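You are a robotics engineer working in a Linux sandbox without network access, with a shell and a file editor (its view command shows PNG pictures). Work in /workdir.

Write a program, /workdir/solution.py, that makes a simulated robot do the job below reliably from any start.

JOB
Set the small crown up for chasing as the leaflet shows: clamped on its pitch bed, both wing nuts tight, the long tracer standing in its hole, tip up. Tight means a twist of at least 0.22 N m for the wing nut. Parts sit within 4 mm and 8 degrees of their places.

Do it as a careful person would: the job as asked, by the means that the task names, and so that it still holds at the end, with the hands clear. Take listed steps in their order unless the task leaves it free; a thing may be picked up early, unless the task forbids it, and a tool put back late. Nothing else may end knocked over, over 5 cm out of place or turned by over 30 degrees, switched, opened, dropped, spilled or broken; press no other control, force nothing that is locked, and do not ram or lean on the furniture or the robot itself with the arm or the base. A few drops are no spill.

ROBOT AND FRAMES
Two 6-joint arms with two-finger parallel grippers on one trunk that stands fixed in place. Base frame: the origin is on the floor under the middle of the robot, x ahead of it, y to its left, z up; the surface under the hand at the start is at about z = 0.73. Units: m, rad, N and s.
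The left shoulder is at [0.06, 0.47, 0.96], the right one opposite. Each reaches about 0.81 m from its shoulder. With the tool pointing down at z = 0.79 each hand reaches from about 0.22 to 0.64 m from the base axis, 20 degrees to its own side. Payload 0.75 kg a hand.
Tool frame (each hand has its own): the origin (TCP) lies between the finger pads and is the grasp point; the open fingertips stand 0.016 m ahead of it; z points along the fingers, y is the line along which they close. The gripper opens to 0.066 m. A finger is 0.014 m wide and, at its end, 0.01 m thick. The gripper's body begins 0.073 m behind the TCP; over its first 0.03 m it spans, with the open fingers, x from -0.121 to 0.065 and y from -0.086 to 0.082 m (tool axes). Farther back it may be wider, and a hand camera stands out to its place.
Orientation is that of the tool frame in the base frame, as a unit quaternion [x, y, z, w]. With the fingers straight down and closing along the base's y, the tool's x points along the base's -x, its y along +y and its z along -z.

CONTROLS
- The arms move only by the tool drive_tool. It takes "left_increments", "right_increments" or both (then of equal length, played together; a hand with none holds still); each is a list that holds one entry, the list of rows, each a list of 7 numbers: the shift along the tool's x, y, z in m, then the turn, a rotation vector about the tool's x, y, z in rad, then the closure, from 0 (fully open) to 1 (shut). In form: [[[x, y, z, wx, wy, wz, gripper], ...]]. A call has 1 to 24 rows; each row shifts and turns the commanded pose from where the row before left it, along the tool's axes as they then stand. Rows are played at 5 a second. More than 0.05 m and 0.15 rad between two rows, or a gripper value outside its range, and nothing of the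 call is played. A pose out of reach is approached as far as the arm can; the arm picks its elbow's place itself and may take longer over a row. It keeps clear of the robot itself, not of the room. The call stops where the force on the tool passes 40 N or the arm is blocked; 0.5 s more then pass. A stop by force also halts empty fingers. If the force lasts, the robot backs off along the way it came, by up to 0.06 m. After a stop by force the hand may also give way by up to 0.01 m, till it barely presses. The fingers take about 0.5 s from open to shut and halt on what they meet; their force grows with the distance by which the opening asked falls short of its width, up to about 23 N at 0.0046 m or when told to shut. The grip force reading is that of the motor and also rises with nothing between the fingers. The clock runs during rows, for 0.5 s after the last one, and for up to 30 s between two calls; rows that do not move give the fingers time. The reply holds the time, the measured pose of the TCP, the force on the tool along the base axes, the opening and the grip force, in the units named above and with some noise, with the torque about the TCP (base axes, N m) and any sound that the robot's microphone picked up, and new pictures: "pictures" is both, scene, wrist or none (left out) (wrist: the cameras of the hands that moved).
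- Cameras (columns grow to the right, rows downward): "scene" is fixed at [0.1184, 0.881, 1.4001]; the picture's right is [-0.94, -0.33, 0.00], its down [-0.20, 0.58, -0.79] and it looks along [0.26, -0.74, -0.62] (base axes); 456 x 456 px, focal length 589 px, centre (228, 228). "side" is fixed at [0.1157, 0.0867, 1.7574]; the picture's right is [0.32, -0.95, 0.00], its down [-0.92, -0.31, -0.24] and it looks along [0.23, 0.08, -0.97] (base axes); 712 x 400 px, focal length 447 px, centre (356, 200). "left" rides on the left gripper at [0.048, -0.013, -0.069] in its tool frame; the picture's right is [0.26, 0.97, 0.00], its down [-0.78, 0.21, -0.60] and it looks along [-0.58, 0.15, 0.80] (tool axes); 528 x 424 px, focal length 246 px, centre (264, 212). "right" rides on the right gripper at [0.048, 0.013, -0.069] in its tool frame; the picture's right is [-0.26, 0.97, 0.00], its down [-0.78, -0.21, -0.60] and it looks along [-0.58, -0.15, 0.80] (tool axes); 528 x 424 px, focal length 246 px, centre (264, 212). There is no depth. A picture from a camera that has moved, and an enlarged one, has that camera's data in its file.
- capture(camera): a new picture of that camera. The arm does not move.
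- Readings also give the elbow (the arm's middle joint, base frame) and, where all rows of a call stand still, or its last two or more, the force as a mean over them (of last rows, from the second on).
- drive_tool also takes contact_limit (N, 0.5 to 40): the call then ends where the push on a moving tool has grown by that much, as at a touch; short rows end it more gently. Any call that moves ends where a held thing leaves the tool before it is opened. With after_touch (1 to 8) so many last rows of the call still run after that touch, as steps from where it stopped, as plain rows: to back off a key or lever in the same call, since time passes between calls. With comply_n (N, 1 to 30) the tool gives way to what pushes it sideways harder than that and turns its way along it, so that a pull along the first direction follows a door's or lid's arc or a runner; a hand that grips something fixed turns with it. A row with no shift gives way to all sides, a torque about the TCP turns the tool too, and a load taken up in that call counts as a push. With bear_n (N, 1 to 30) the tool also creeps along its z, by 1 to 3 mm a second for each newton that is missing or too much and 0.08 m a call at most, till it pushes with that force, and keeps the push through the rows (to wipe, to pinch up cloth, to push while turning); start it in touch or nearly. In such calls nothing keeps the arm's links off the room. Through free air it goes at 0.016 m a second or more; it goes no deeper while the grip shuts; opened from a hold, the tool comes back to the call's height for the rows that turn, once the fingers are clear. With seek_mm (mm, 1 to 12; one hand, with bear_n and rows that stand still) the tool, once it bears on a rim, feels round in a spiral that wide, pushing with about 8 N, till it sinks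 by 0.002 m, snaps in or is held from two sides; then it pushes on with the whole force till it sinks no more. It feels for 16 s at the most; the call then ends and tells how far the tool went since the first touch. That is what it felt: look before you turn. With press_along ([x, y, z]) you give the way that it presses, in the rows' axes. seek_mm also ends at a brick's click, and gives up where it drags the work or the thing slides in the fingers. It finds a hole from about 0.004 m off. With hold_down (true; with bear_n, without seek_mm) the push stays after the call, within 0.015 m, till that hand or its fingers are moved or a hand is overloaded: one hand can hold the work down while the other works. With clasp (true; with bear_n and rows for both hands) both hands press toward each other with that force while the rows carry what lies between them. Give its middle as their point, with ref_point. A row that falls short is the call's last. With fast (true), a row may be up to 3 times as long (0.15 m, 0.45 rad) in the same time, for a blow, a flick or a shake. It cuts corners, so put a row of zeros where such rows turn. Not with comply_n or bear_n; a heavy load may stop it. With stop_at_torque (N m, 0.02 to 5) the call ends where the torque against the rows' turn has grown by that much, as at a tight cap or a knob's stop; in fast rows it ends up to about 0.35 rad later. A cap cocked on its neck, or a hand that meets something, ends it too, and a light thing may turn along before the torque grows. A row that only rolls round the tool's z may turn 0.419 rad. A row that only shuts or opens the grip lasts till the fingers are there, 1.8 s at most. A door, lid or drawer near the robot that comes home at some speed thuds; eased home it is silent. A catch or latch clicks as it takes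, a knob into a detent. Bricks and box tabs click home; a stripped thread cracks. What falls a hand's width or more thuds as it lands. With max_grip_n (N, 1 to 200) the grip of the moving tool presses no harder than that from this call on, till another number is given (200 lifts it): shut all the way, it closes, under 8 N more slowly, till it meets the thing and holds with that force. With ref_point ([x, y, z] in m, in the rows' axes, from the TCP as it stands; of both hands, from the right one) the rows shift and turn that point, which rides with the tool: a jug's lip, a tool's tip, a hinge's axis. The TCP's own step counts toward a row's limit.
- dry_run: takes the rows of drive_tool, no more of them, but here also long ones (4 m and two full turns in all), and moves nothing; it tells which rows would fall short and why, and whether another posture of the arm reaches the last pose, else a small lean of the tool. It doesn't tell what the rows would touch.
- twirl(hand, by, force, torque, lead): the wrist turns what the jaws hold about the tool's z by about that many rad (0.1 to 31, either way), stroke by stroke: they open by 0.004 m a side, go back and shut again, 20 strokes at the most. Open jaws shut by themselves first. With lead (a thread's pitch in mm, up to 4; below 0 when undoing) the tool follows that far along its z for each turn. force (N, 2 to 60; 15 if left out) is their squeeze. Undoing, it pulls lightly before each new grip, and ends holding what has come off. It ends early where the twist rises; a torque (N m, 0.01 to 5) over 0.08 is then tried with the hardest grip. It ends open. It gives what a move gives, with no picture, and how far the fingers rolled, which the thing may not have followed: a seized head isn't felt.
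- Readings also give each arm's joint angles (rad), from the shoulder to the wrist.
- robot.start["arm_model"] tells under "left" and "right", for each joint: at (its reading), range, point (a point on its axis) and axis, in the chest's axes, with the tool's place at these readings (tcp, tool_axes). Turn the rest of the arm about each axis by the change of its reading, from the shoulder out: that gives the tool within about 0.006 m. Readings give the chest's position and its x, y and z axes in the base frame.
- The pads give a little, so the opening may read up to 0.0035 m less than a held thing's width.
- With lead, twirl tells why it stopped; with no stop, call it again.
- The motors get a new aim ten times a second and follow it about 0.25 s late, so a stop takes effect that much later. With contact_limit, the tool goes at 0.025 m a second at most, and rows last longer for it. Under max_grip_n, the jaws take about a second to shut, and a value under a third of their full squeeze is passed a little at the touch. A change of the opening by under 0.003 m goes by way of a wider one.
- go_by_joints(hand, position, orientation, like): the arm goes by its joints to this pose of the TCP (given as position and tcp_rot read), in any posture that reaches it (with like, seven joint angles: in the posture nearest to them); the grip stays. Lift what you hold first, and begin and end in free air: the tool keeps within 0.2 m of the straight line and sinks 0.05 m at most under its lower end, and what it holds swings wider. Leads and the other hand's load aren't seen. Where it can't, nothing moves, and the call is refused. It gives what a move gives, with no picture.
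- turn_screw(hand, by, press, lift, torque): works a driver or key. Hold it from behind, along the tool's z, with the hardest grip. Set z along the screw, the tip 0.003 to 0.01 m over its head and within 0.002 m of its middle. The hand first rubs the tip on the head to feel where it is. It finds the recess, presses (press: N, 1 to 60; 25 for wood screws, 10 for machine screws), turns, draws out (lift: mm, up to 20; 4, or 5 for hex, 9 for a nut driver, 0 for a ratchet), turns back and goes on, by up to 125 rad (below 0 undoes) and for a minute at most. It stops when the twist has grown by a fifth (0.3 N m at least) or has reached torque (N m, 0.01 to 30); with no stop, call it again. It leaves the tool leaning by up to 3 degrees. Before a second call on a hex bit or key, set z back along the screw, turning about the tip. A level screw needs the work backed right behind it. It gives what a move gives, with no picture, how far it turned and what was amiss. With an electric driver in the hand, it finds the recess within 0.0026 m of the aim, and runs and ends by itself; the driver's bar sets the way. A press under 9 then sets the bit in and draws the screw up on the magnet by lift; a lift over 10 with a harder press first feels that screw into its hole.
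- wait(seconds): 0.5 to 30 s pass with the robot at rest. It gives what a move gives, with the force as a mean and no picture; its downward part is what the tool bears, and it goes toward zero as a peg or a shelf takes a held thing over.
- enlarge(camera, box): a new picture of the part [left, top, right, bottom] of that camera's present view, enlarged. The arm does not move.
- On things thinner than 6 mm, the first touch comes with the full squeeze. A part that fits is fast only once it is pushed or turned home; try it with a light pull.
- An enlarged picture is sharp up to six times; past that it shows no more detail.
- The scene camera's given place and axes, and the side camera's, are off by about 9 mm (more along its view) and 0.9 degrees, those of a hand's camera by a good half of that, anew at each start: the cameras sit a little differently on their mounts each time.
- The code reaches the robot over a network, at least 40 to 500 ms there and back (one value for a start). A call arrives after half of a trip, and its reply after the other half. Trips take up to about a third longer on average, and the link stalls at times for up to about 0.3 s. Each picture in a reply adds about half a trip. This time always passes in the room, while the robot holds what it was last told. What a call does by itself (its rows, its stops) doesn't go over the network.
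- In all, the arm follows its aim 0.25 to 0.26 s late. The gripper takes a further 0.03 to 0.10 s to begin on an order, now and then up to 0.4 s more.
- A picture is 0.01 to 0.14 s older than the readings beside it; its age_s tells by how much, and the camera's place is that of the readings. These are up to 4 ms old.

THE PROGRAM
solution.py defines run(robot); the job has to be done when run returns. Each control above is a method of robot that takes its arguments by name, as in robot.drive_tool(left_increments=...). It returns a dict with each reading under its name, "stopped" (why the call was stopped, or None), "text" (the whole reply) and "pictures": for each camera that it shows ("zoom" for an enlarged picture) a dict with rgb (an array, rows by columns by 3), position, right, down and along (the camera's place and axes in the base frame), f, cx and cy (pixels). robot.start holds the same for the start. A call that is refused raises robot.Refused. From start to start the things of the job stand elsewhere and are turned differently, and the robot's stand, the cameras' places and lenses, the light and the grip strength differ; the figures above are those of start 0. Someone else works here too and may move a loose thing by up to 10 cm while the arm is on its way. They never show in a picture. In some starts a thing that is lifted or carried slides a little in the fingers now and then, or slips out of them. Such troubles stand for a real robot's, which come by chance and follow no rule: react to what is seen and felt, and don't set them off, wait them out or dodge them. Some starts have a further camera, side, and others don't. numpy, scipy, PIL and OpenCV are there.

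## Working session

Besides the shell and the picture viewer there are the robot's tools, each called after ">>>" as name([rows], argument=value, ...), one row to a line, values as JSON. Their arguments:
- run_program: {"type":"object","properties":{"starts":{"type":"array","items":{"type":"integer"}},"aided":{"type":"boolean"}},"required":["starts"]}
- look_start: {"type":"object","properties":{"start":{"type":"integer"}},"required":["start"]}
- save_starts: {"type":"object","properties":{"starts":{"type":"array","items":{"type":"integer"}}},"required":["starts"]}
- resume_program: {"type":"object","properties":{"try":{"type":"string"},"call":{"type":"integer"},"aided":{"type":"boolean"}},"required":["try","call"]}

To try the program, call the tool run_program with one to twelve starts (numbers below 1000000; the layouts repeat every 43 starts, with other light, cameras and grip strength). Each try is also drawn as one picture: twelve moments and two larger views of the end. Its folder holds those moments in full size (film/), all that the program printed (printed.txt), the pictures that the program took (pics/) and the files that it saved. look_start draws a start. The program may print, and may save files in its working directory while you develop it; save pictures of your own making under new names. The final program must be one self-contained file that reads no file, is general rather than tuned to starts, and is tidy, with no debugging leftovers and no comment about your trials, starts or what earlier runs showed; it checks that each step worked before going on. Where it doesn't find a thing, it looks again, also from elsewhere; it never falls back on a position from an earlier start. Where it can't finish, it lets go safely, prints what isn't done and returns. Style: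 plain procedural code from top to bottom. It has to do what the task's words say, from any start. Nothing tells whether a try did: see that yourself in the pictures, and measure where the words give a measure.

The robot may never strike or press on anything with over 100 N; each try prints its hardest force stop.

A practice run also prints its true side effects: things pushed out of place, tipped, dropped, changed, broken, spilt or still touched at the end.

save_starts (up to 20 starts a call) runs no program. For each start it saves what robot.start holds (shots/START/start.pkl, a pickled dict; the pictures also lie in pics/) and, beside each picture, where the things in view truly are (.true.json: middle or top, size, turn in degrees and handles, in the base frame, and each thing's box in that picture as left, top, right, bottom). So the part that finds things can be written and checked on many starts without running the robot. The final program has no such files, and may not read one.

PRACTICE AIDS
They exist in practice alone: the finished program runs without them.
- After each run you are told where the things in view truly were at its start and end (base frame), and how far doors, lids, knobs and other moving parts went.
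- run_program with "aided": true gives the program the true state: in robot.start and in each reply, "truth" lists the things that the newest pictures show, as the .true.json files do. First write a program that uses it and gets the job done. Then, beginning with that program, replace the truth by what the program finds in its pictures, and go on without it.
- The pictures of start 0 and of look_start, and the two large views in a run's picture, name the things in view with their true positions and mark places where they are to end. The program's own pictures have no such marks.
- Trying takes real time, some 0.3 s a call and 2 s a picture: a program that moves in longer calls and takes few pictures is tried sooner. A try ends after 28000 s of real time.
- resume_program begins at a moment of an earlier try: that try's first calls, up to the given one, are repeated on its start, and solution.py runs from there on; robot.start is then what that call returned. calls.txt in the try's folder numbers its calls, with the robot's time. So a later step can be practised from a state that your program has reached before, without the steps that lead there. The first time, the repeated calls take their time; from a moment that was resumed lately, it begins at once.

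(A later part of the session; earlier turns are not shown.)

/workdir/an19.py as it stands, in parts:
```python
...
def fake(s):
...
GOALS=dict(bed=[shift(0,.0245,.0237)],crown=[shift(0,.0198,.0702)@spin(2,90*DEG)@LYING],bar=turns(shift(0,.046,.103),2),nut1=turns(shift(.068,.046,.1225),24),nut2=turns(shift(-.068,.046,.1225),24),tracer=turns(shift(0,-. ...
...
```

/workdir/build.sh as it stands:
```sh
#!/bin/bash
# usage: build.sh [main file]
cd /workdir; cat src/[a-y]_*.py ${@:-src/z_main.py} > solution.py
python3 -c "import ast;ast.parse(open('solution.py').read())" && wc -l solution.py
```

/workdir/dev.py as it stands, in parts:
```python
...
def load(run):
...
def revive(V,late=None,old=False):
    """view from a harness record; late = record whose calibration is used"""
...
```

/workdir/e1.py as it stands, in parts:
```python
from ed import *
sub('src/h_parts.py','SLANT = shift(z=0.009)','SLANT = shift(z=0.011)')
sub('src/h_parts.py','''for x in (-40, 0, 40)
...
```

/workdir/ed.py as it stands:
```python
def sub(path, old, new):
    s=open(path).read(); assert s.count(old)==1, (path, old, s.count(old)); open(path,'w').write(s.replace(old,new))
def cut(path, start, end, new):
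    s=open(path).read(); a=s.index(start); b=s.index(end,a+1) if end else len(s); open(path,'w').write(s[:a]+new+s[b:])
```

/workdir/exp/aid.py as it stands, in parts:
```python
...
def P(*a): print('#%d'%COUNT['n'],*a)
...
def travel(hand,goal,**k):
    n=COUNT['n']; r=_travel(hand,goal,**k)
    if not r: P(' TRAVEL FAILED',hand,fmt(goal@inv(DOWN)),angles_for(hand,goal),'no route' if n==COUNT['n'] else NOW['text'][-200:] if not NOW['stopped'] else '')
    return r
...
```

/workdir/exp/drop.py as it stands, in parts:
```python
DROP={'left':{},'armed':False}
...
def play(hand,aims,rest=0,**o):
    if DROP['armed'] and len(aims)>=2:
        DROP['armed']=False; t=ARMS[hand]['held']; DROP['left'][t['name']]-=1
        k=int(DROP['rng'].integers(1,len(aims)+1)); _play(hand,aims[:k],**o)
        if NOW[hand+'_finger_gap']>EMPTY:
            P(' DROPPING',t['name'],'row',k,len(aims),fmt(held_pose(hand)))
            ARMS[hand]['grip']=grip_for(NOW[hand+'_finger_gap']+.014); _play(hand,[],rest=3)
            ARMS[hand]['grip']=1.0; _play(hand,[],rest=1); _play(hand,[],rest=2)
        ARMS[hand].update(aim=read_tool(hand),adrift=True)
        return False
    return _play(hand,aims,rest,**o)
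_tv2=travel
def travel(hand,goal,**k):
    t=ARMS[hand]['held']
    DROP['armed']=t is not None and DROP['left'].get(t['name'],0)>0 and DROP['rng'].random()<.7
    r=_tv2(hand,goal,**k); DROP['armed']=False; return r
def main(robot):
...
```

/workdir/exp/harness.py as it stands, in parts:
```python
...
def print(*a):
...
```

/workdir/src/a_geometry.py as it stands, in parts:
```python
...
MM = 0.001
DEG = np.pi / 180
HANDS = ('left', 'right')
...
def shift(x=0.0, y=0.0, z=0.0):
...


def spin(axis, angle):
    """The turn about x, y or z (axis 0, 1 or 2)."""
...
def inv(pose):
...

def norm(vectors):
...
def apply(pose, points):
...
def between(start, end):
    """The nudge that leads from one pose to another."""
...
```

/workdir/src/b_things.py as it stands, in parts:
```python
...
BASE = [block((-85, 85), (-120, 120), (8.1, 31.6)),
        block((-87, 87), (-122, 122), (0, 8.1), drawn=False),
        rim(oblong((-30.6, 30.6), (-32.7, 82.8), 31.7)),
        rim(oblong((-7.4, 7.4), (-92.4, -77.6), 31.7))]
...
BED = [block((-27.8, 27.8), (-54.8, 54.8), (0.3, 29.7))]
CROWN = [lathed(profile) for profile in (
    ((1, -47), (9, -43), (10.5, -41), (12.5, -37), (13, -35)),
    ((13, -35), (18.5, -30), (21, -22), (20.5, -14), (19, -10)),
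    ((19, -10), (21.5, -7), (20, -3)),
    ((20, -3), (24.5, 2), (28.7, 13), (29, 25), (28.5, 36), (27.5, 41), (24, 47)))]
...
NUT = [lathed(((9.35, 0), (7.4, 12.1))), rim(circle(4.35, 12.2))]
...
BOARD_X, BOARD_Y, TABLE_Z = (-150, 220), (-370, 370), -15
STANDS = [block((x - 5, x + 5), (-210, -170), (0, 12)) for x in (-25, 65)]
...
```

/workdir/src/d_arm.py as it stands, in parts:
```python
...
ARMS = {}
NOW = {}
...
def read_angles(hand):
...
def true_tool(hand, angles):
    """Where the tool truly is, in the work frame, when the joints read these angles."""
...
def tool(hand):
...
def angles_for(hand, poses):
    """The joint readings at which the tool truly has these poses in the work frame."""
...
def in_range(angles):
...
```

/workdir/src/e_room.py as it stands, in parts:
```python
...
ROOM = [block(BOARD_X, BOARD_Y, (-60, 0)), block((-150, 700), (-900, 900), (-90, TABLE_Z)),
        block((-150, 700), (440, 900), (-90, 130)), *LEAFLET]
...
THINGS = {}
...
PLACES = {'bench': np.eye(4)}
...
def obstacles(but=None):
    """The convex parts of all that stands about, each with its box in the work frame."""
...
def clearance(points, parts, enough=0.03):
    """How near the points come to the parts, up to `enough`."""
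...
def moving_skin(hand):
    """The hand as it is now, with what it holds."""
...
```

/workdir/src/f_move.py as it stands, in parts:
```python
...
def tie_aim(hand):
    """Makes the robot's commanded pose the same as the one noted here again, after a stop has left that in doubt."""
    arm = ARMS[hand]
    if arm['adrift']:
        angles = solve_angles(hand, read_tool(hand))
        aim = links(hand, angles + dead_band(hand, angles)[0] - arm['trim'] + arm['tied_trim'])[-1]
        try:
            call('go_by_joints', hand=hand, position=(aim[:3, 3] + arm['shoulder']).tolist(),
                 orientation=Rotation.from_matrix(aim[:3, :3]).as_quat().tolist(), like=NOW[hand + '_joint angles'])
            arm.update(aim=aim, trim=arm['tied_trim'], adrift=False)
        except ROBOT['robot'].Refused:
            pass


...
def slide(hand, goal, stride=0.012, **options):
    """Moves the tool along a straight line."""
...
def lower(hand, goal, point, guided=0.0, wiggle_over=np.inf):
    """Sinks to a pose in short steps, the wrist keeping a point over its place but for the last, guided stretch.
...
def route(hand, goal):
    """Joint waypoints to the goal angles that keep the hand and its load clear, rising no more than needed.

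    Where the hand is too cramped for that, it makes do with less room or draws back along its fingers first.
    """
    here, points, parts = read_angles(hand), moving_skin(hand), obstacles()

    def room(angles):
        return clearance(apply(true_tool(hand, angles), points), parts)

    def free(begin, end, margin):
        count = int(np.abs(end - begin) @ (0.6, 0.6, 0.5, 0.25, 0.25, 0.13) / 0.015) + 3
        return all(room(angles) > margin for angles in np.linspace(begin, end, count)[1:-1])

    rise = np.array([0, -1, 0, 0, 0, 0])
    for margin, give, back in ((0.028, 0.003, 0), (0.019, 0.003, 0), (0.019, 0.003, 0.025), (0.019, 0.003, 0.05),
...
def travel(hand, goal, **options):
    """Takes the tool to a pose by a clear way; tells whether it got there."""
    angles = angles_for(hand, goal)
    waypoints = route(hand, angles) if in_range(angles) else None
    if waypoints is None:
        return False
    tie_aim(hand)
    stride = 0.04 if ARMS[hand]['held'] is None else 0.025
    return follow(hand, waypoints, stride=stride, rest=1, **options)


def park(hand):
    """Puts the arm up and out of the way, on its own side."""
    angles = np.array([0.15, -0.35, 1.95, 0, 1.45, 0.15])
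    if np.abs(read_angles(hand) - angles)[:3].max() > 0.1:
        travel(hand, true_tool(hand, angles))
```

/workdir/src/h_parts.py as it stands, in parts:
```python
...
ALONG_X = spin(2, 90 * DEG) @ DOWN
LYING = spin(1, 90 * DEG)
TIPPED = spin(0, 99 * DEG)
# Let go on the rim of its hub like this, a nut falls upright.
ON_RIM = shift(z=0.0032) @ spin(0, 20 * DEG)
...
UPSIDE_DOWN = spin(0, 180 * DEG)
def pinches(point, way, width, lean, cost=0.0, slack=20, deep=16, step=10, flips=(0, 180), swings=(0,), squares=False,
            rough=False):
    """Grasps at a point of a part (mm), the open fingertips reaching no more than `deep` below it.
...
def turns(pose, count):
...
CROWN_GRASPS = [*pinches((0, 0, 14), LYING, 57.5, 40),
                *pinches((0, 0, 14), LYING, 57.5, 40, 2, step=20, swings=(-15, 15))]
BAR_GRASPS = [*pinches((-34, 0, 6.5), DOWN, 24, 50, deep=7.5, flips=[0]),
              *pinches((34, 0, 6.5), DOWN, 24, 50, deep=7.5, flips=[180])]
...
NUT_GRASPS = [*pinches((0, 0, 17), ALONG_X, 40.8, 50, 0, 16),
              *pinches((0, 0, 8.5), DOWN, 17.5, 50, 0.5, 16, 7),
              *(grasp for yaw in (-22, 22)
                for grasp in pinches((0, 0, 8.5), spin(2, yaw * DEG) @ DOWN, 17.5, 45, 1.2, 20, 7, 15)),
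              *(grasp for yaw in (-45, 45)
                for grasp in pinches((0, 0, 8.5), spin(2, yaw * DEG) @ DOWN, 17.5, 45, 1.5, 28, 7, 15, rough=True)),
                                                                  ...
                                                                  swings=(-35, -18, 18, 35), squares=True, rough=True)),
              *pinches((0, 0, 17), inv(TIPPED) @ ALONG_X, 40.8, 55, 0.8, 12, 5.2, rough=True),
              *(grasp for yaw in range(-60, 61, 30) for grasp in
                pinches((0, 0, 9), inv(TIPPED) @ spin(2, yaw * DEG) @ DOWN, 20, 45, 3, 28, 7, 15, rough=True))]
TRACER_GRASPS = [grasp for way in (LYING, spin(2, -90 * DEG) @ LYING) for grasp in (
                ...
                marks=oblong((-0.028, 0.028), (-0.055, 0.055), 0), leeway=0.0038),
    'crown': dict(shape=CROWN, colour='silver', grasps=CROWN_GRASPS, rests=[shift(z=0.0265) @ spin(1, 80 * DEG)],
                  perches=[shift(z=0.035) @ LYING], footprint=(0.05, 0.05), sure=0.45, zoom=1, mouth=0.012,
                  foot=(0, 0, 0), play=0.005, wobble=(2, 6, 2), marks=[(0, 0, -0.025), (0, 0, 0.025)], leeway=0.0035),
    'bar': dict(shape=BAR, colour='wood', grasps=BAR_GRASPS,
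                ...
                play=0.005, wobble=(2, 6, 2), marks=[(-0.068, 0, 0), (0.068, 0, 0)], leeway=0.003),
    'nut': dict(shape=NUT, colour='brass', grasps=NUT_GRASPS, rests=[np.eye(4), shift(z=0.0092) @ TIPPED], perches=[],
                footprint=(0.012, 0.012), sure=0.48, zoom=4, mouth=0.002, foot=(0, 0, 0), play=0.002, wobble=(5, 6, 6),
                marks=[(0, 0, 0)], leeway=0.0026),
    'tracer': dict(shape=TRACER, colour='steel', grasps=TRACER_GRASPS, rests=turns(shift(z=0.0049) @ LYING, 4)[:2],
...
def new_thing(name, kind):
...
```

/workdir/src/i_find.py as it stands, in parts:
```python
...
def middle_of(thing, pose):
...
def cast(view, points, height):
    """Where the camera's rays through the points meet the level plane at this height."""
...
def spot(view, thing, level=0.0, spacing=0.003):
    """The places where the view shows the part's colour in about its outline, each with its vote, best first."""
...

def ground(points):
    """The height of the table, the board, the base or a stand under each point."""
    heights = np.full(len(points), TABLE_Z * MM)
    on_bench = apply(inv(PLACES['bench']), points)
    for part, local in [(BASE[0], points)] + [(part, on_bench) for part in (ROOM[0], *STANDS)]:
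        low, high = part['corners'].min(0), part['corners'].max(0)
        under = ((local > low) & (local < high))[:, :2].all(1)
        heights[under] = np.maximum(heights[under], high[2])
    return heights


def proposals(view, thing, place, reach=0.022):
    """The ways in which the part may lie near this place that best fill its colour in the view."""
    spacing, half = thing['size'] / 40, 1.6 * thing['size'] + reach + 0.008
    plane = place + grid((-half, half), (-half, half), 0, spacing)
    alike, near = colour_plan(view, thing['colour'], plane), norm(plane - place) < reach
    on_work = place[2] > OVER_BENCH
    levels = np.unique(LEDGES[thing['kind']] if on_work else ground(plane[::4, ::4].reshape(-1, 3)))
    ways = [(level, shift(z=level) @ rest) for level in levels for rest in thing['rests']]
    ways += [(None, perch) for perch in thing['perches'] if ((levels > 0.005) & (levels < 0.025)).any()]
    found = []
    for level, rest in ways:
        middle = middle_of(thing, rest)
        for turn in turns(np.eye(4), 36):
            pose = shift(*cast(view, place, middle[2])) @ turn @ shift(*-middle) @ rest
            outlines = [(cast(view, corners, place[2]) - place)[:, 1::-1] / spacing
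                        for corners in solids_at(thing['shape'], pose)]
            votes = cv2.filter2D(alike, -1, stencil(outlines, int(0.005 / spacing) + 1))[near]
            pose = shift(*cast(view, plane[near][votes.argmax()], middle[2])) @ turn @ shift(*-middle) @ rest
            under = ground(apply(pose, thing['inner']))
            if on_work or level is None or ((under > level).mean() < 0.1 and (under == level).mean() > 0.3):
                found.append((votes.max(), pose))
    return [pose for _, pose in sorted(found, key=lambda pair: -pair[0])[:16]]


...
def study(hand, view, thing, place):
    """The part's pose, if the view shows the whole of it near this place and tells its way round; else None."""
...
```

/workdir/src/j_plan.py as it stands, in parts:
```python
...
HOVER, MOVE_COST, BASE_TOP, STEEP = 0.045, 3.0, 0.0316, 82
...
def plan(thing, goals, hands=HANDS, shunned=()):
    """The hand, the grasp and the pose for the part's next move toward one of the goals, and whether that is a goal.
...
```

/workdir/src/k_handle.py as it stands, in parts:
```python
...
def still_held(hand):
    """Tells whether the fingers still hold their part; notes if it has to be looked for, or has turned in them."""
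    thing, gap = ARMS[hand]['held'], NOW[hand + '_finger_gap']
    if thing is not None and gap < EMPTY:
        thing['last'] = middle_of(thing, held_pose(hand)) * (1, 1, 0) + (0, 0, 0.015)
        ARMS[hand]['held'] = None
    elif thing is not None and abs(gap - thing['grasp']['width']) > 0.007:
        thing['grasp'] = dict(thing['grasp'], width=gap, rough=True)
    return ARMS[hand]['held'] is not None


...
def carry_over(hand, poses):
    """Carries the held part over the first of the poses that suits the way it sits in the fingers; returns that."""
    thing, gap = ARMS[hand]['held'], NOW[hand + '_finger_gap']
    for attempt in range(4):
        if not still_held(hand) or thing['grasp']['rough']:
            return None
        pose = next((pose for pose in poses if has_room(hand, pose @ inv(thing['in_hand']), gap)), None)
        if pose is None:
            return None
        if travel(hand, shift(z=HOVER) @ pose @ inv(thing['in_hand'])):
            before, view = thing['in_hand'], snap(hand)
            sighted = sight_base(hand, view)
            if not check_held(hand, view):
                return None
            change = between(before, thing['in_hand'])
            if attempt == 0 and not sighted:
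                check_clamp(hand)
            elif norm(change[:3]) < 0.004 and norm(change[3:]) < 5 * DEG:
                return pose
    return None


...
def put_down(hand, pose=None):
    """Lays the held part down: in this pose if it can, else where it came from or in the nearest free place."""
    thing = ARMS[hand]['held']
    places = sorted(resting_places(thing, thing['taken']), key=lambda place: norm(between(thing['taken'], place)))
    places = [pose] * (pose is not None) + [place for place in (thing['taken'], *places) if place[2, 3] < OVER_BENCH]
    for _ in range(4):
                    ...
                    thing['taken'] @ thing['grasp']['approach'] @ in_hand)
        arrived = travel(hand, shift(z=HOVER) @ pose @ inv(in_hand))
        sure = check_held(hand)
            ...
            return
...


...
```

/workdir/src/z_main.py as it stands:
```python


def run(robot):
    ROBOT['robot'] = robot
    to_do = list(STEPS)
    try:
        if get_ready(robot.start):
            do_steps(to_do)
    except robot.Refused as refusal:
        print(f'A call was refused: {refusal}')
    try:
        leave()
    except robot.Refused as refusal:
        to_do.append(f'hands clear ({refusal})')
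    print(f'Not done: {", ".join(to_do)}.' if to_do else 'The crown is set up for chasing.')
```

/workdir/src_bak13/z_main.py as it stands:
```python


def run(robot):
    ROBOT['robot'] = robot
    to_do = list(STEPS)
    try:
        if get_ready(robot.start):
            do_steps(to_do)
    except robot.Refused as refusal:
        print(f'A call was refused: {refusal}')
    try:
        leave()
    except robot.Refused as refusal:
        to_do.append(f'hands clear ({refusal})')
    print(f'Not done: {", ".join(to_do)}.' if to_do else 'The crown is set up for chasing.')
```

```bash
cd /workdir; cat > e_.py <<'EOF'
from ed import *
sub('src/f_move.py', '''    here, points, parts = read_angles(hand), moving_skin(hand), obstacles()

    def room(angles):''', '''    if not in_range(goal):
        return None
    here, points, parts = read_angles(hand), moving_skin(hand), obstacles()

    def room(angles):''')
sub('src/f_move.py', '''    angles = angles_for(hand, goal)
    waypoints = route(hand, angles) if in_range(angles) else None
    if waypoints is None:
''', '''    waypoints = route(hand, angles_for(hand, goal))
    if waypoints is None:
''')
sub('src/f_move.py', '''def park(hand):''', '''def carry(hand, goal):
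    """Takes the held part to a pose, by way of a level lane into that pose where this keeps the part much lower."""
    here, points, parts = tool(hand), moving_skin(hand), obstacles()

    def top(pose):
        waypoints = route(hand, angles_for(hand, pose)) or []
        return max((true_tool(hand, angles)[2, 3] for angles in waypoints), default=np.inf)

    lanes = [[shift(*spin(2, angle * DEG)[:3, 0] * way) @ goal for way in np.arange(length, 0.005, -0.01)]
             for length in (0.09, 0.15) for angle in range(0, 360, 45)]
    gate, lowest = goal, top(goal) - 0.03
    for lane in sorted(lanes, key=lambda lane: norm(between(here, lane[0])[:3]) + 0.01 * len(lane)):
        if lowest > max(here[2, 3], goal[2, 3]) and all(clearance(apply(at, points), parts) > 0.008 for at in lane):
            height = top(lane[0])
            if height < lowest:
                gate, lowest = lane[0], height - 0.015
    return travel(hand, gate) and (gate is goal or slide(hand, goal, rest=1))


def park(hand):''')
sub('src/k_handle.py', "        if travel(hand, shift(z=HOVER) @ pose @ inv(thing['in_hand'])):", "        if carry(hand, shift(z=HOVER) @ pose @ inv(thing['in_hand'])):")
sub('src/k_handle.py', "        arrived = travel(hand, shift(z=HOVER) @ pose @ inv(in_hand))", "        arrived = carry(hand, shift(z=HOVER) @ pose @ inv(in_hand))")
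EOF
python3 e_.py; cat > an82.py <<'EOF'
from an19 import *
import dev
def put(hand,pose):
    a=angles_for(hand,pose); NOW[hand+'_joint angles']=[a[0],a[1],0,*a[2:]]
def peak(hand,w):
    pts=[read_angles(hand),*w]
    return max(true_tool(hand,a)[2,3] for p,q in zip(pts,pts[1:]) for a in np.linspace(p,q,5))
R={}
def tv(hand,g): R['peak']=peak(hand,route(hand,angles_for(hand,g))); R['gate']=g; return True
dev.travel=tv; dev.slide=lambda *a,**k:True; dev.tool=lambda h:true_tool(h,read_angles(h))
for s in map(int,sys.argv[1:]):
    c=fake(s); txt='%d'%s
    for n in GOALS:
        t=THINGS[n]
        for k in range(4):
            p=plan(t,GOALS[n])
            if p is None: t['pose']=GOALS[n][0]; break
            G=t['grasps'][p['grasp']]; h=p['hand']
            start=shift(z=HOVER)@t['pose']@G['tool']; goal=shift(z=HOVER)@p['pose']@G['tool']
            put(h,start); t.update(in_hand=inv(G['tool']),pose=None); ARMS[h]['held']=t; NOW[h+'_finger_gap']=G['width']
            t0=time.time(); carry(h,goal); base=max(start[2,3],goal[2,3])
            txt+=' | %s +%d %s %.1fs'%(n[:3],(R['peak']-base)*1e3,((R['gate']-goal)[:2,3]*1e3).round().astype(int).tolist() if R['gate'] is not goal else '',time.time()-t0)
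            ARMS[h]['held']=None; t['pose']=p['pose']
            if p['last']: break
            if t['kind']=='nut' and p['pose'][2,2]>.5: t['pose']=p['pose']@inv(ON_RIM) if p['pose'][2,2]<.99 else p['pose']
    print(txt)
EOF
timeout 550 python3 an82.py $(seq 0 11)
```

```text
0 | bed +107  1.2s | cro +0 [0, 90] 0.5s | bar +5  0.2s | nut +0  0.1s | nut +0  0.1s | nut +0  0.2s | tra +0  0.1s | tra +23  0.4s
1 | bed +114  2.1s | cro +0 [0, 90] 0.6s | bar +28  0.2s | bar +0 [0, -90] 0.3s | nut +0  0.1s | nut +0 [64, -64] 0.3s | tra +5  0.3s | tra +89  2.2s
2 | bed +43 [0, 150] 1.4s | cro +0 [0, 90] 0.5s | bar +0 [64, -64] 0.3s | nut +0 [0, -90] 0.2s | nut +0  0.1s | tra +0  0.0s | tra +76  2.0s
3 | bed +21 [0, 150] 1.2s | cro +0 [0, 90] 0.5s | bar +27  0.2s | bar +16  0.3s | nut +24  0.2s | nut +9  0.2s | nut +0 [64, -64] 0.5s | tra +0  0.1s | tra +12  0.1s
4 | bed +17 [0, 90] 1.3s | cro +0 [0, 90] 0.5s | bar +0 [0, -90] 0.6s | nut +0  0.1s | nut +28  0.1s | tra +0  0.1s | tra +24  0.3s
5 | bed +23 [0, 150] 0.9s | cro +0 [0, 90] 0.5s | bar +0 [0, -90] 0.4s | nut +0 [0, -90] 0.2s | nut +0 [106, -106] 0.9s | tra +0  0.1s | tra +64  2.4s
6 | bed +21 [0, 150] 3.2s | cro +0 [0, 90] 0.7s | bar +8  0.3s | bar +16  0.4s | nut +27  0.2s | nut +0  0.1s | nut +2 [64, -64] 1.0s | nut +7  0.1s | tra +0  0.2s | tra +12  0.4s
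7 | bed +0  0.1s | bed +0 [0, 90] 0.7s | cro +0 [0, 90] 0.9s | bar +0 [64, -64] 0.9s | nut +0 [0, -90] 0.4s | nut +24  0.3s | nut +8  0.3s | tra +0  0.1s | tra +76  4.5s
8 | bed +2 [0, 90] 0.8s | cro +0 [0, 90] 0.6s | bar +0 [0, -90] 0.3s | nut +0 [0, -90] 0.1s | nut +0  0.1s | tra +0  0.1s | tra +7 [0, -150] 2.2s
9 | bed +26  0.1s | bed +24 [0, 150] 1.0s | cro +0 [0, 90] 0.5s | bar +0 [64, -64] 0.3s | nut +0 [-64, -64] 0.3s | nut +27  0.5s | tra +0  0.1s | tra +76  1.5s
10 | bed +21 [0, 150] 1.1s | cro +0 [0, 90] 0.5s | bar +0 [64, -64] 0.4s | nut +0  0.1s | nut +0 [64, -64] 0.3s | tra +0  0.0s | tra +76  2.1s
11 | bed +21 [0, 150] 1.5s | cro +0 [0, 90] 0.5s | bar +27  0.1s | bar +16  0.5s | nut +24  0.2s | nut +9  0.2s | nut +0 [0, -90] 0.2s | tra +0  0.1s | tra +12  0.1s
```

```bash
cd /workdir; cat > e_.py <<'EOF'
from ed import *
cut('src/i_find.py', 'def ground(points):', 'def proposals(', '''def ground(points):
    """The height of the table, the board, the base, the bed or a stand under each point."""
    heights = np.full(len(points), TABLE_Z * MM)
    for part, pose in ((BASE[0], np.eye(4)), (BED[0], THINGS['bed']['pose']),
                       *((part, PLACES['bench']) for part in (ROOM[0], *STANDS))):
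        if pose is not None:
            local, low, high = apply(inv(pose), points), part['corners'].min(0), part['corners'].max(0)
            under = ((local > low) & (local < high))[:, :2].all(1)
            heights[under] = np.maximum(heights[under], round(pose[2, 3], 4) + high[2])
    return heights


''')
sub('src/i_find.py', '''        for turn in turns(np.eye(4), 36):
            pose = shift(*cast(view, place''', '''        for turn in turns(np.eye(4), 1 if thing['kind'] == 'crown' and rest[2, 2] < -0.9 else 36):
            pose = shift(*cast(view, place''')
sub('src/h_parts.py', '''BAR_GRASPS = [*pinches((-34''', '''# A crown that stands on its base is taken from any side.
CROWN_GRASPS += [dict(grasp, approach=turn @ grasp['approach']) for turn in turns(np.eye(4), 12)
                 for grasp in pinches((0, 0, 14), spin(1, 45 * DEG), 57.5, 5, 3)]
BAR_GRASPS = [*pinches((-34''')
sub('src/h_parts.py', '''    'crown': dict(shape=CROWN, colour='silver', grasps=CROWN_GRASPS, rests=[shift(z=0.0265) @ spin(1, 80 * DEG)],
''', '''    'crown': dict(shape=CROWN, colour='silver', grasps=CROWN_GRASPS,
                  rests=[shift(z=0.0265) @ spin(1, 80 * DEG), shift(z=0.047) @ UPSIDE_DOWN],
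''')
EOF
python3 e_.py; grep -ln "study" an7*.py an6*.py | tail -3; cat > an83.py <<'EOF'
from dev import *
import dev
def setup(v):
    THINGS.clear()
    for name in ('bed','crown','bar','nut','other nut','tracer'): new_thing(name,name.split()[-1])['pose']=v['things'][name]
    for h in HANDS: ARMS.setdefault(h,dict(held=None))
    view=revive(v)
    ARMS['left'].setdefault('foot',shift(-.35,.47,.2)); ARMS['left']['shoulder']=np.array([.06,.47,.96])
    return view
dev.close_up=lambda hand,view,*a:view
_m=match; S={}
def m2(view,thing,poses,*a):
    r=_m(view,thing,poses,*a); S.setdefault('all',[]).append(r); return r
dev.match=m2
ims=[]
if __name__=='__main__':
  for run in sys.argv[1:]:
    L,V=load(run); txt=run+':'
    for v in V:
        if 'study crown' not in v.get('tags',[]): continue
        t=[t for t in v['truth'] if t['name'].startswith('small pitch')]
        view=setup(v); th=THINGS['crown']; th['pose']=None
        sp=spot(view,th)
        if not sp: txt+=' nospot'; continue
        S.clear(); p=study(v['hand'],view,th,sp[0][1]); a=S['all'][0]
        st=max([s for s,q in a if q[2,2]<-.9],default=0); ly=max([s for s,q in a if q[2,2]>=-.9],default=0)
        txt+=' [#%d st%.2f ly%.2f %s|%s]'%(v['n'],st,ly,None if p is None else 'z%d t%d'%(p[2,3]*1e3,np.arccos(p[2,2])/DEG),t and 'z%d'%(t[0]['centre'][2]*1e3-745))
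    print(txt)
EOF
timeout 580 python3 an83.py $(cd runs; ls -d 059_* 058_*)
```

```text
an79.py
an64.py
058_start176: [#48 st0.00 ly0.57 z36 t89|z35]
058_start177: [#48 st0.00 ly0.58 z35 t89|z35]
058_start178: [#48 st0.00 ly0.65 z36 t89|z35]
058_start179: [#48 st0.00 ly0.44 z34 t89|z35]
059_start180: [#49 st0.00 ly0.41 z34 t89|z35] [#92 st0.00 ly0.45 z34 t89|z35] [#214 st0.00 ly0.50 None|z26]
059_start181: [#48 st0.00 ly0.67 z36 t89|z35]
059_start182: [#48 st0.00 ly0.66 z35 t89|z35] [#150 st0.00 ly0.35 None|z26] [#164 st0.36 ly0.55 z25 t79|z26]
059_start183: [#49 st0.00 ly0.69 z35 t89|z35] [#168 st0.31 ly0.66 z26 t80|z27]
059_start184: [#48 st0.00 ly0.40 z34 t89|z35] [#285 st0.00 ly0.39 None|z-719] [#293 st0.00 ly0.28 None|z-719] [#374 st0.04 ly0.07 None|z-719] [#378 st0.00 ly0.09 None|z-719]
059_start185: [#48 st0.00 ly0.40 z35 t89|z35] [#151 st0.34 ly0.55 z79 t78|z80] [#172 st0.34 ly0.41 None|z80] [#177 st0.33 ly0.60 z80 t77|z80] [#198 st0.28 ly0.58 z80 t76|z80] [#217 st0.29 ly0.33 None|z80] [#237 st0.26 ly0.53 z79 t77|z80] [#239 st0.32 ly0.37 z79 t75|z80] [#263 st0.28 ly0.31 None|z80] [#318 st0.28 ly0.58 z79 t79|z80] [#325 st0.27 ly0.32 None|z80] [#337 st0.31 ly0.34 None|z80] [#339 st0.26 ly0.31 z78 t76|z80]
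059_start186: [#49 st0.00 ly0.66 z34 t89|z35] [#155 st0.62 ly0.35 z45 t179|z47] [#157 st0.57 ly0.35 z46 t179|z47] [#159 st0.54 ly0.38 z46 t178|z47] [#199 st0.00 ly0.36 None|z47] [#208 st0.03 ly0.05 None|z47] [#210 st0.27 ly0.30 None|z47] [#304 st0.00 ly0.11 None|z47] [#306 st0.00 ly0.59 z25 t80|z47] [#308 st0.00 ly0.38 None|z47]
059_start187: [#48 st0.00 ly0.62 z35 t89|z35] [#155 st0.31 ly0.57 z25 t79|z26]
```

```bash
cd /workdir; grep -hE "study (nut|other nut)" runs/0[45]*/dev.txt | grep -vE " t[0-9]$" | awk '{t=$NF; none=($0~/NONE/)?"N":"ok"; print t, none}' | sort | uniq -c | sort -k2,2V | awk '{printf "%s:%s×%s  ", $2,$3,$1}'; echo; sed -n '/#317 /,/#553 /p' runs/059_start183/dev.txt | grep -vE "NONE|lower" | cut -c1-170; cat vw.py
```

```text
t98:ok×17  t120:ok×2  t120:N×12  
#389  study nut s0.68 [ -51.6 -225.3   12. ] [121.2  -0.5 -50.5] T[ 0.1 -0.3 -0.7] y130.0 t120
#389 plan nut None 8.8s
#417  study nut s0.65 [ -51.4 -225.1   12.9] [120.9   0.4 -50.5] T[ 0.3 -0.   0.3] y130.0 t120
#420  study other nut s0.73 [ -74.3 -353.7   -0.4] [ -0.2   0.  -53.5] T[-0.2  0.3 -0.4] y-53.0 t0
#420 plan nut ('right', 'g228 w40R l3>25', '[ -90.  -270.     9.2] [99.  0.  0.]', False, 14.5) 13.4s
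#420 plan nut ('right', 'g228 w40R l3>25', '[ -90.  -270.     9.2] [99.  0.  0.]', False, 14.5) 14.4s
#423  confirm nut True s0.65 moved [ 0.4 -0.1 -1.1] [-1.   0.5 -0.2] T[ 0.6 -0.2 -0.6] y130.0 t120
#434   rough gap 0.0394 T[-1.2  0.2 -1. ] y129.0 t119
#434  put_down 
#435   rough gap 0.0394 T[-1.1  0.1 -1.7] y179.0 t99
#458  study nut s0.69 [ -90.  -267.9    8.5] [99.2  0.   1.5] T[-0.7  0.3 -1.3] y180.0 t98
#458 plan nut ('right', 'g217 w40R l35>44', '[-60.  -85.   34.8] [  20.    0. -150.]', False, 9.7) 7.1s
#461  confirm nut True s0.63 moved [-0.  -0.1  1.5] [ 2.   0.  -0.5] T[-0.8  0.3 -0.1] y180.0 t98
#471   rough gap 0.0394 T[-0.1  0.3 -0.4] y-179.0 t98
#471  put_down 
#473   rough gap 0.0394 T[-0.7 -0.5 -0. ] y38.0 t17
#498  study nut s0.58 [-59.4 -83.7  31.1] [  -0.2    0.2 -140.9] T[-0.4  0.2 -1. ] y39.0 t0
#498 plan nut ('left', 'g8 w40 l10>10', '[ 68.   46.  122.5] [  0.   0. 180.]', True, 3.2) 0.0s
#503  confirm nut True s0.68 moved [0.3 0.  0.4] [-0.8 -0.2 -0. ] T[-0.2  0.4 -0.6] y39.0 t0
  [513 drive_tool] STOP stopped in row 7 (left hand): the held thing left the tool; the commanded pose is now the measured one
#513   LOST nut [-61. -79.  15.]
#513  TAKE FAILED nut 0.0001
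#518  study nut s0.70 [-60.  -79.6  32.3] [-0.1 -0.2 42. ] T[-0.1 -0.6  0.2] y42.0 t0
#518 plan nut ('left', 'g13 w40 l10>10', '[ 68.   46.  122.5] [0. 0. 0.]', True, 3.2) 0.0s
#522  confirm nut True s0.67 moved [ 0.   0.3 -0.5] [-0.7 -0.1 -0.2] T[-0.  -0.2 -0.3] y42.0 t0
#535   held True s0.66 moved [ 0.1 -0.4  0.2] [-0.6 -0.3 -0.2] gap 0.0395 at [-61.  -77.4  71.9] [-0.5 -0.7 42.6] T[-0.2  0.5 -1.1] y42.0 t0
#537   sight left True [-0.  -0.1  0.   0.1  0.1  0. ]
#538   held True s0.69 moved [0.1 0.  1. ] [0.2 0.3 0.1] gap 0.0395 at [ 70.2  47.7 170.3] [ 0.3 -0.1  0.1] T[ 0.2  0.6 -0.7] y0.0 t1
#549   held True s0.69 moved [ 0.3 -0.  -0.3] [ 0.  -0.2  0.4] gap 0.0395 at [ 67.9  46.8 122.3] [-0.4  0.1 -0.6] T[-0.1  0.9  0.3] y0.0 t0
#553  confirm nut True s0.62 moved [-0.1 -0.3  0.2] [-0.6 -0.1 -0.3] T[-0.1 -0.2  0.7] y0.0 t0
"""vw.py run n [n ...]: the views taken at these calls, with the fit drawn (plain view before a zoom too)"""
from dev import *
L,V=load(sys.argv[1]); ims=[];lab=[]
for n in map(int,sys.argv[2:]):
    k=max(i for i,v in enumerate(V) if v['n']<=n); v=V[k]
    for u in ([V[k-1]] if v['f']>300 else [])+[v]:
        w=revive(u); f=v.get('fit')
        w['rgb']=255*(np.clip(w['rgb'],0,255)/255)**.7
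        ims.append(cv2.resize(overlay(w,[(KINDS[f[0]]['shape'],f[1])] if f and f[1] is not None else []),(528,424))); lab.append('%d %s'%(u['n'],v.get('tags','')))
mont(ims,4 if len(ims)>6 else 3 if len(ims)!=4 else 2,'pics/m.png',.75 if len(ims)>6 else 1,labels=lab)
```

```bash
cd /workdir; python3 vw.py 059_start183 317 320 389; grep -c . /dev/null; grep -hE "t120" runs/0[45]*/dev.txt -l
```

```text
0
runs/059_start183/dev.txt
```

View /workdir/pics/m.png

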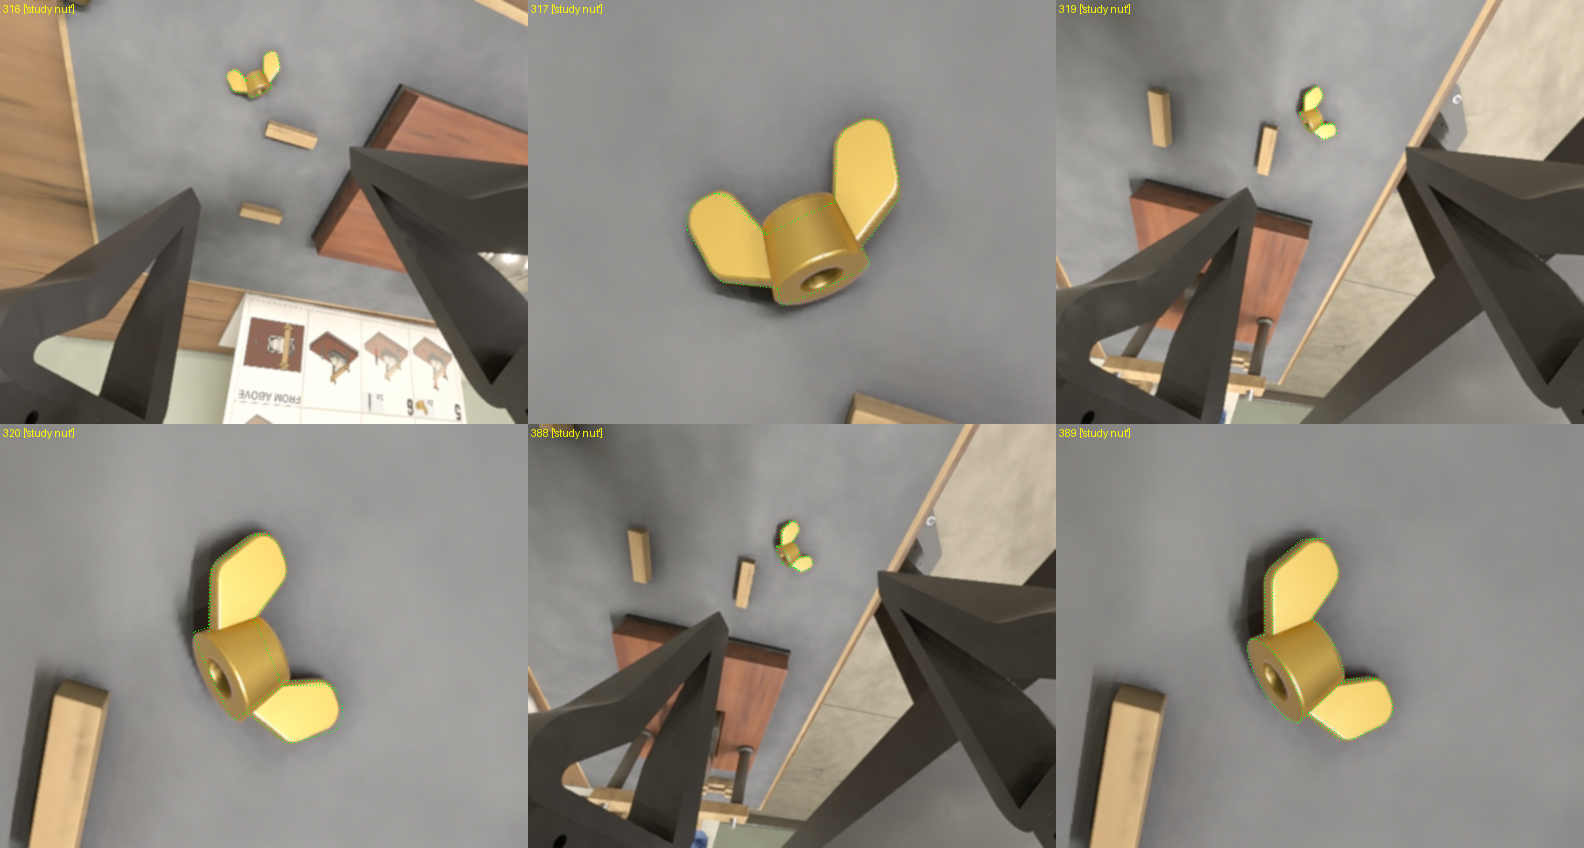

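```bash
cd /workdir; cat > e_.py <<'EOF'
from ed import *
sub('src/h_parts.py', '''TIPPED = spin(0, 99 * DEG)
''', '''# A fallen nut lies on the side of its hub, or on the hub's top rim and both wings.
TIPPED, SPRAWLED = spin(0, 99 * DEG), spin(0, 120 * DEG)
''')
sub('src/h_parts.py', '''              *pinches((0, 0, 17), inv(TIPPED) @ ALONG_X, 40.8, 55, 0.8, 12, 5.2, rough=True),
''', '''              *pinches((0, 0, 17), inv(TIPPED) @ ALONG_X, 40.8, 55, 0.8, 12, 5.2, rough=True),
              *pinches((0, 0, 17), inv(SPRAWLED) @ ALONG_X, 40.8, 55, 1.2, 12, 2.7, rough=True),
''')
sub('src/h_parts.py', '''    'nut': dict(shape=NUT, colour='brass', grasps=NUT_GRASPS, rests=[np.eye(4), shift(z=0.0092) @ TIPPED], perches=[],
''', '''    'nut': dict(shape=NUT, colour='brass', grasps=NUT_GRASPS,
                rests=[np.eye(4), shift(z=0.0092) @ TIPPED, shift(z=0.0125) @ SPRAWLED], perches=[],
''')
sub('exp/drop.py', '''    if DROP['armed'] and len(aims)>=2:
''', '''    if DROP['armed'] and len(aims)>=2 and DROP['rng'].random()<.6:
''')
sub('exp/drop.py', '''_tv2=travel
def travel(hand,goal,**k):''', '''_tv2=carry
def carry(hand,goal,**k):''')
sub('exp/drop.py', " and DROP['rng'].random()<.7", "")
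sub('exp/drop.py', "DROP['armed']=False; return r", "DROP['armed']=False; P('  carried',r,(between(goal,tool(hand))[:3]*1e3).round(1),NOW[hand+'_force']); return r")
sub('exp/aid.py', "NOW['text'][-200:] if not NOW['stopped'] else ''", "''")
EOF
python3 e_.py; cat > an84.py <<'EOF'
from an83 import *
for run in sys.argv[1:]:
    L,V=load(run); txt=run+':'
    for k,v in enumerate(V):
        if not any(t in ('study nut','study other nut') for t in v.get('tags',[])) or v['f']<300: continue
        name=[t for t in v['tags'] if 'nut' in t][0][6:]
        view=setup(V[k-1]); near=revive(v); th=THINGS[name]; th['pose']=None
        dev.close_up=lambda *a:near
        m=middle_of(th,v['fit'][1]); sp=sorted(spot(view,th),key=lambda s:norm(s[1]-m))
        if not sp: txt+=' nospot'; continue
        S.clear(); p=study(v['hand'],view,th,sp[0][1])
        tt=min([t for t in v['truth'] if t['name']=='wing nut'],key=lambda t:norm(np.array(t['centre'][:2])-[u for u in L[0][2].get('truth',[]) or V[0]['truth'] if u['name']=='chasing clamp'][0]['centre'][:2]-m[:2]),default={})
        txt+=' [%s|%s]'%(None if p is None else 't%d'%(np.arccos(p[2,2])/DEG),tt.get('tilt'))
    print(txt)
EOF
timeout 580 python3 an84.py $(cd runs; ls -d 059_* 057_start15[678] 057_start175 051_start13[4678])
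```

```text
Still running in the background as job /tmp/bash_jobs.1000/35456f7f5812 (pid 6723).
```

```bash
cat /tmp/bash_jobs.1000/35456f7f5812/std*; cd /workdir; (OMP_NUM_THREADS=1 timeout 280 python3 -u an84.py 059_start183 059_start180 057_start157 2>&1 | tail)
```

```text
059_start183: [t0|0] [t0|0] [t120|120] [t120|120] [t120|120] [t120|120] [t120|120] [t120|120] [t120|120] [t120|120] [t120|120] [t120|120] [t120|120] [t120|120] [t120|120] [t120|120] [t0|0] [t99|98] [t0|0] [t0|0] [t0|0]
059_start180: [t1|0] [t0|0] [t0|0] [t0|0]
057_start157: [t0|0] [t0|0] [t98|98] [t0|0]
```

```bash
cd /workdir; ./build.sh exp/harness.py exp/aid.py exp/drop.py
```

```text
2250 solution.py
```

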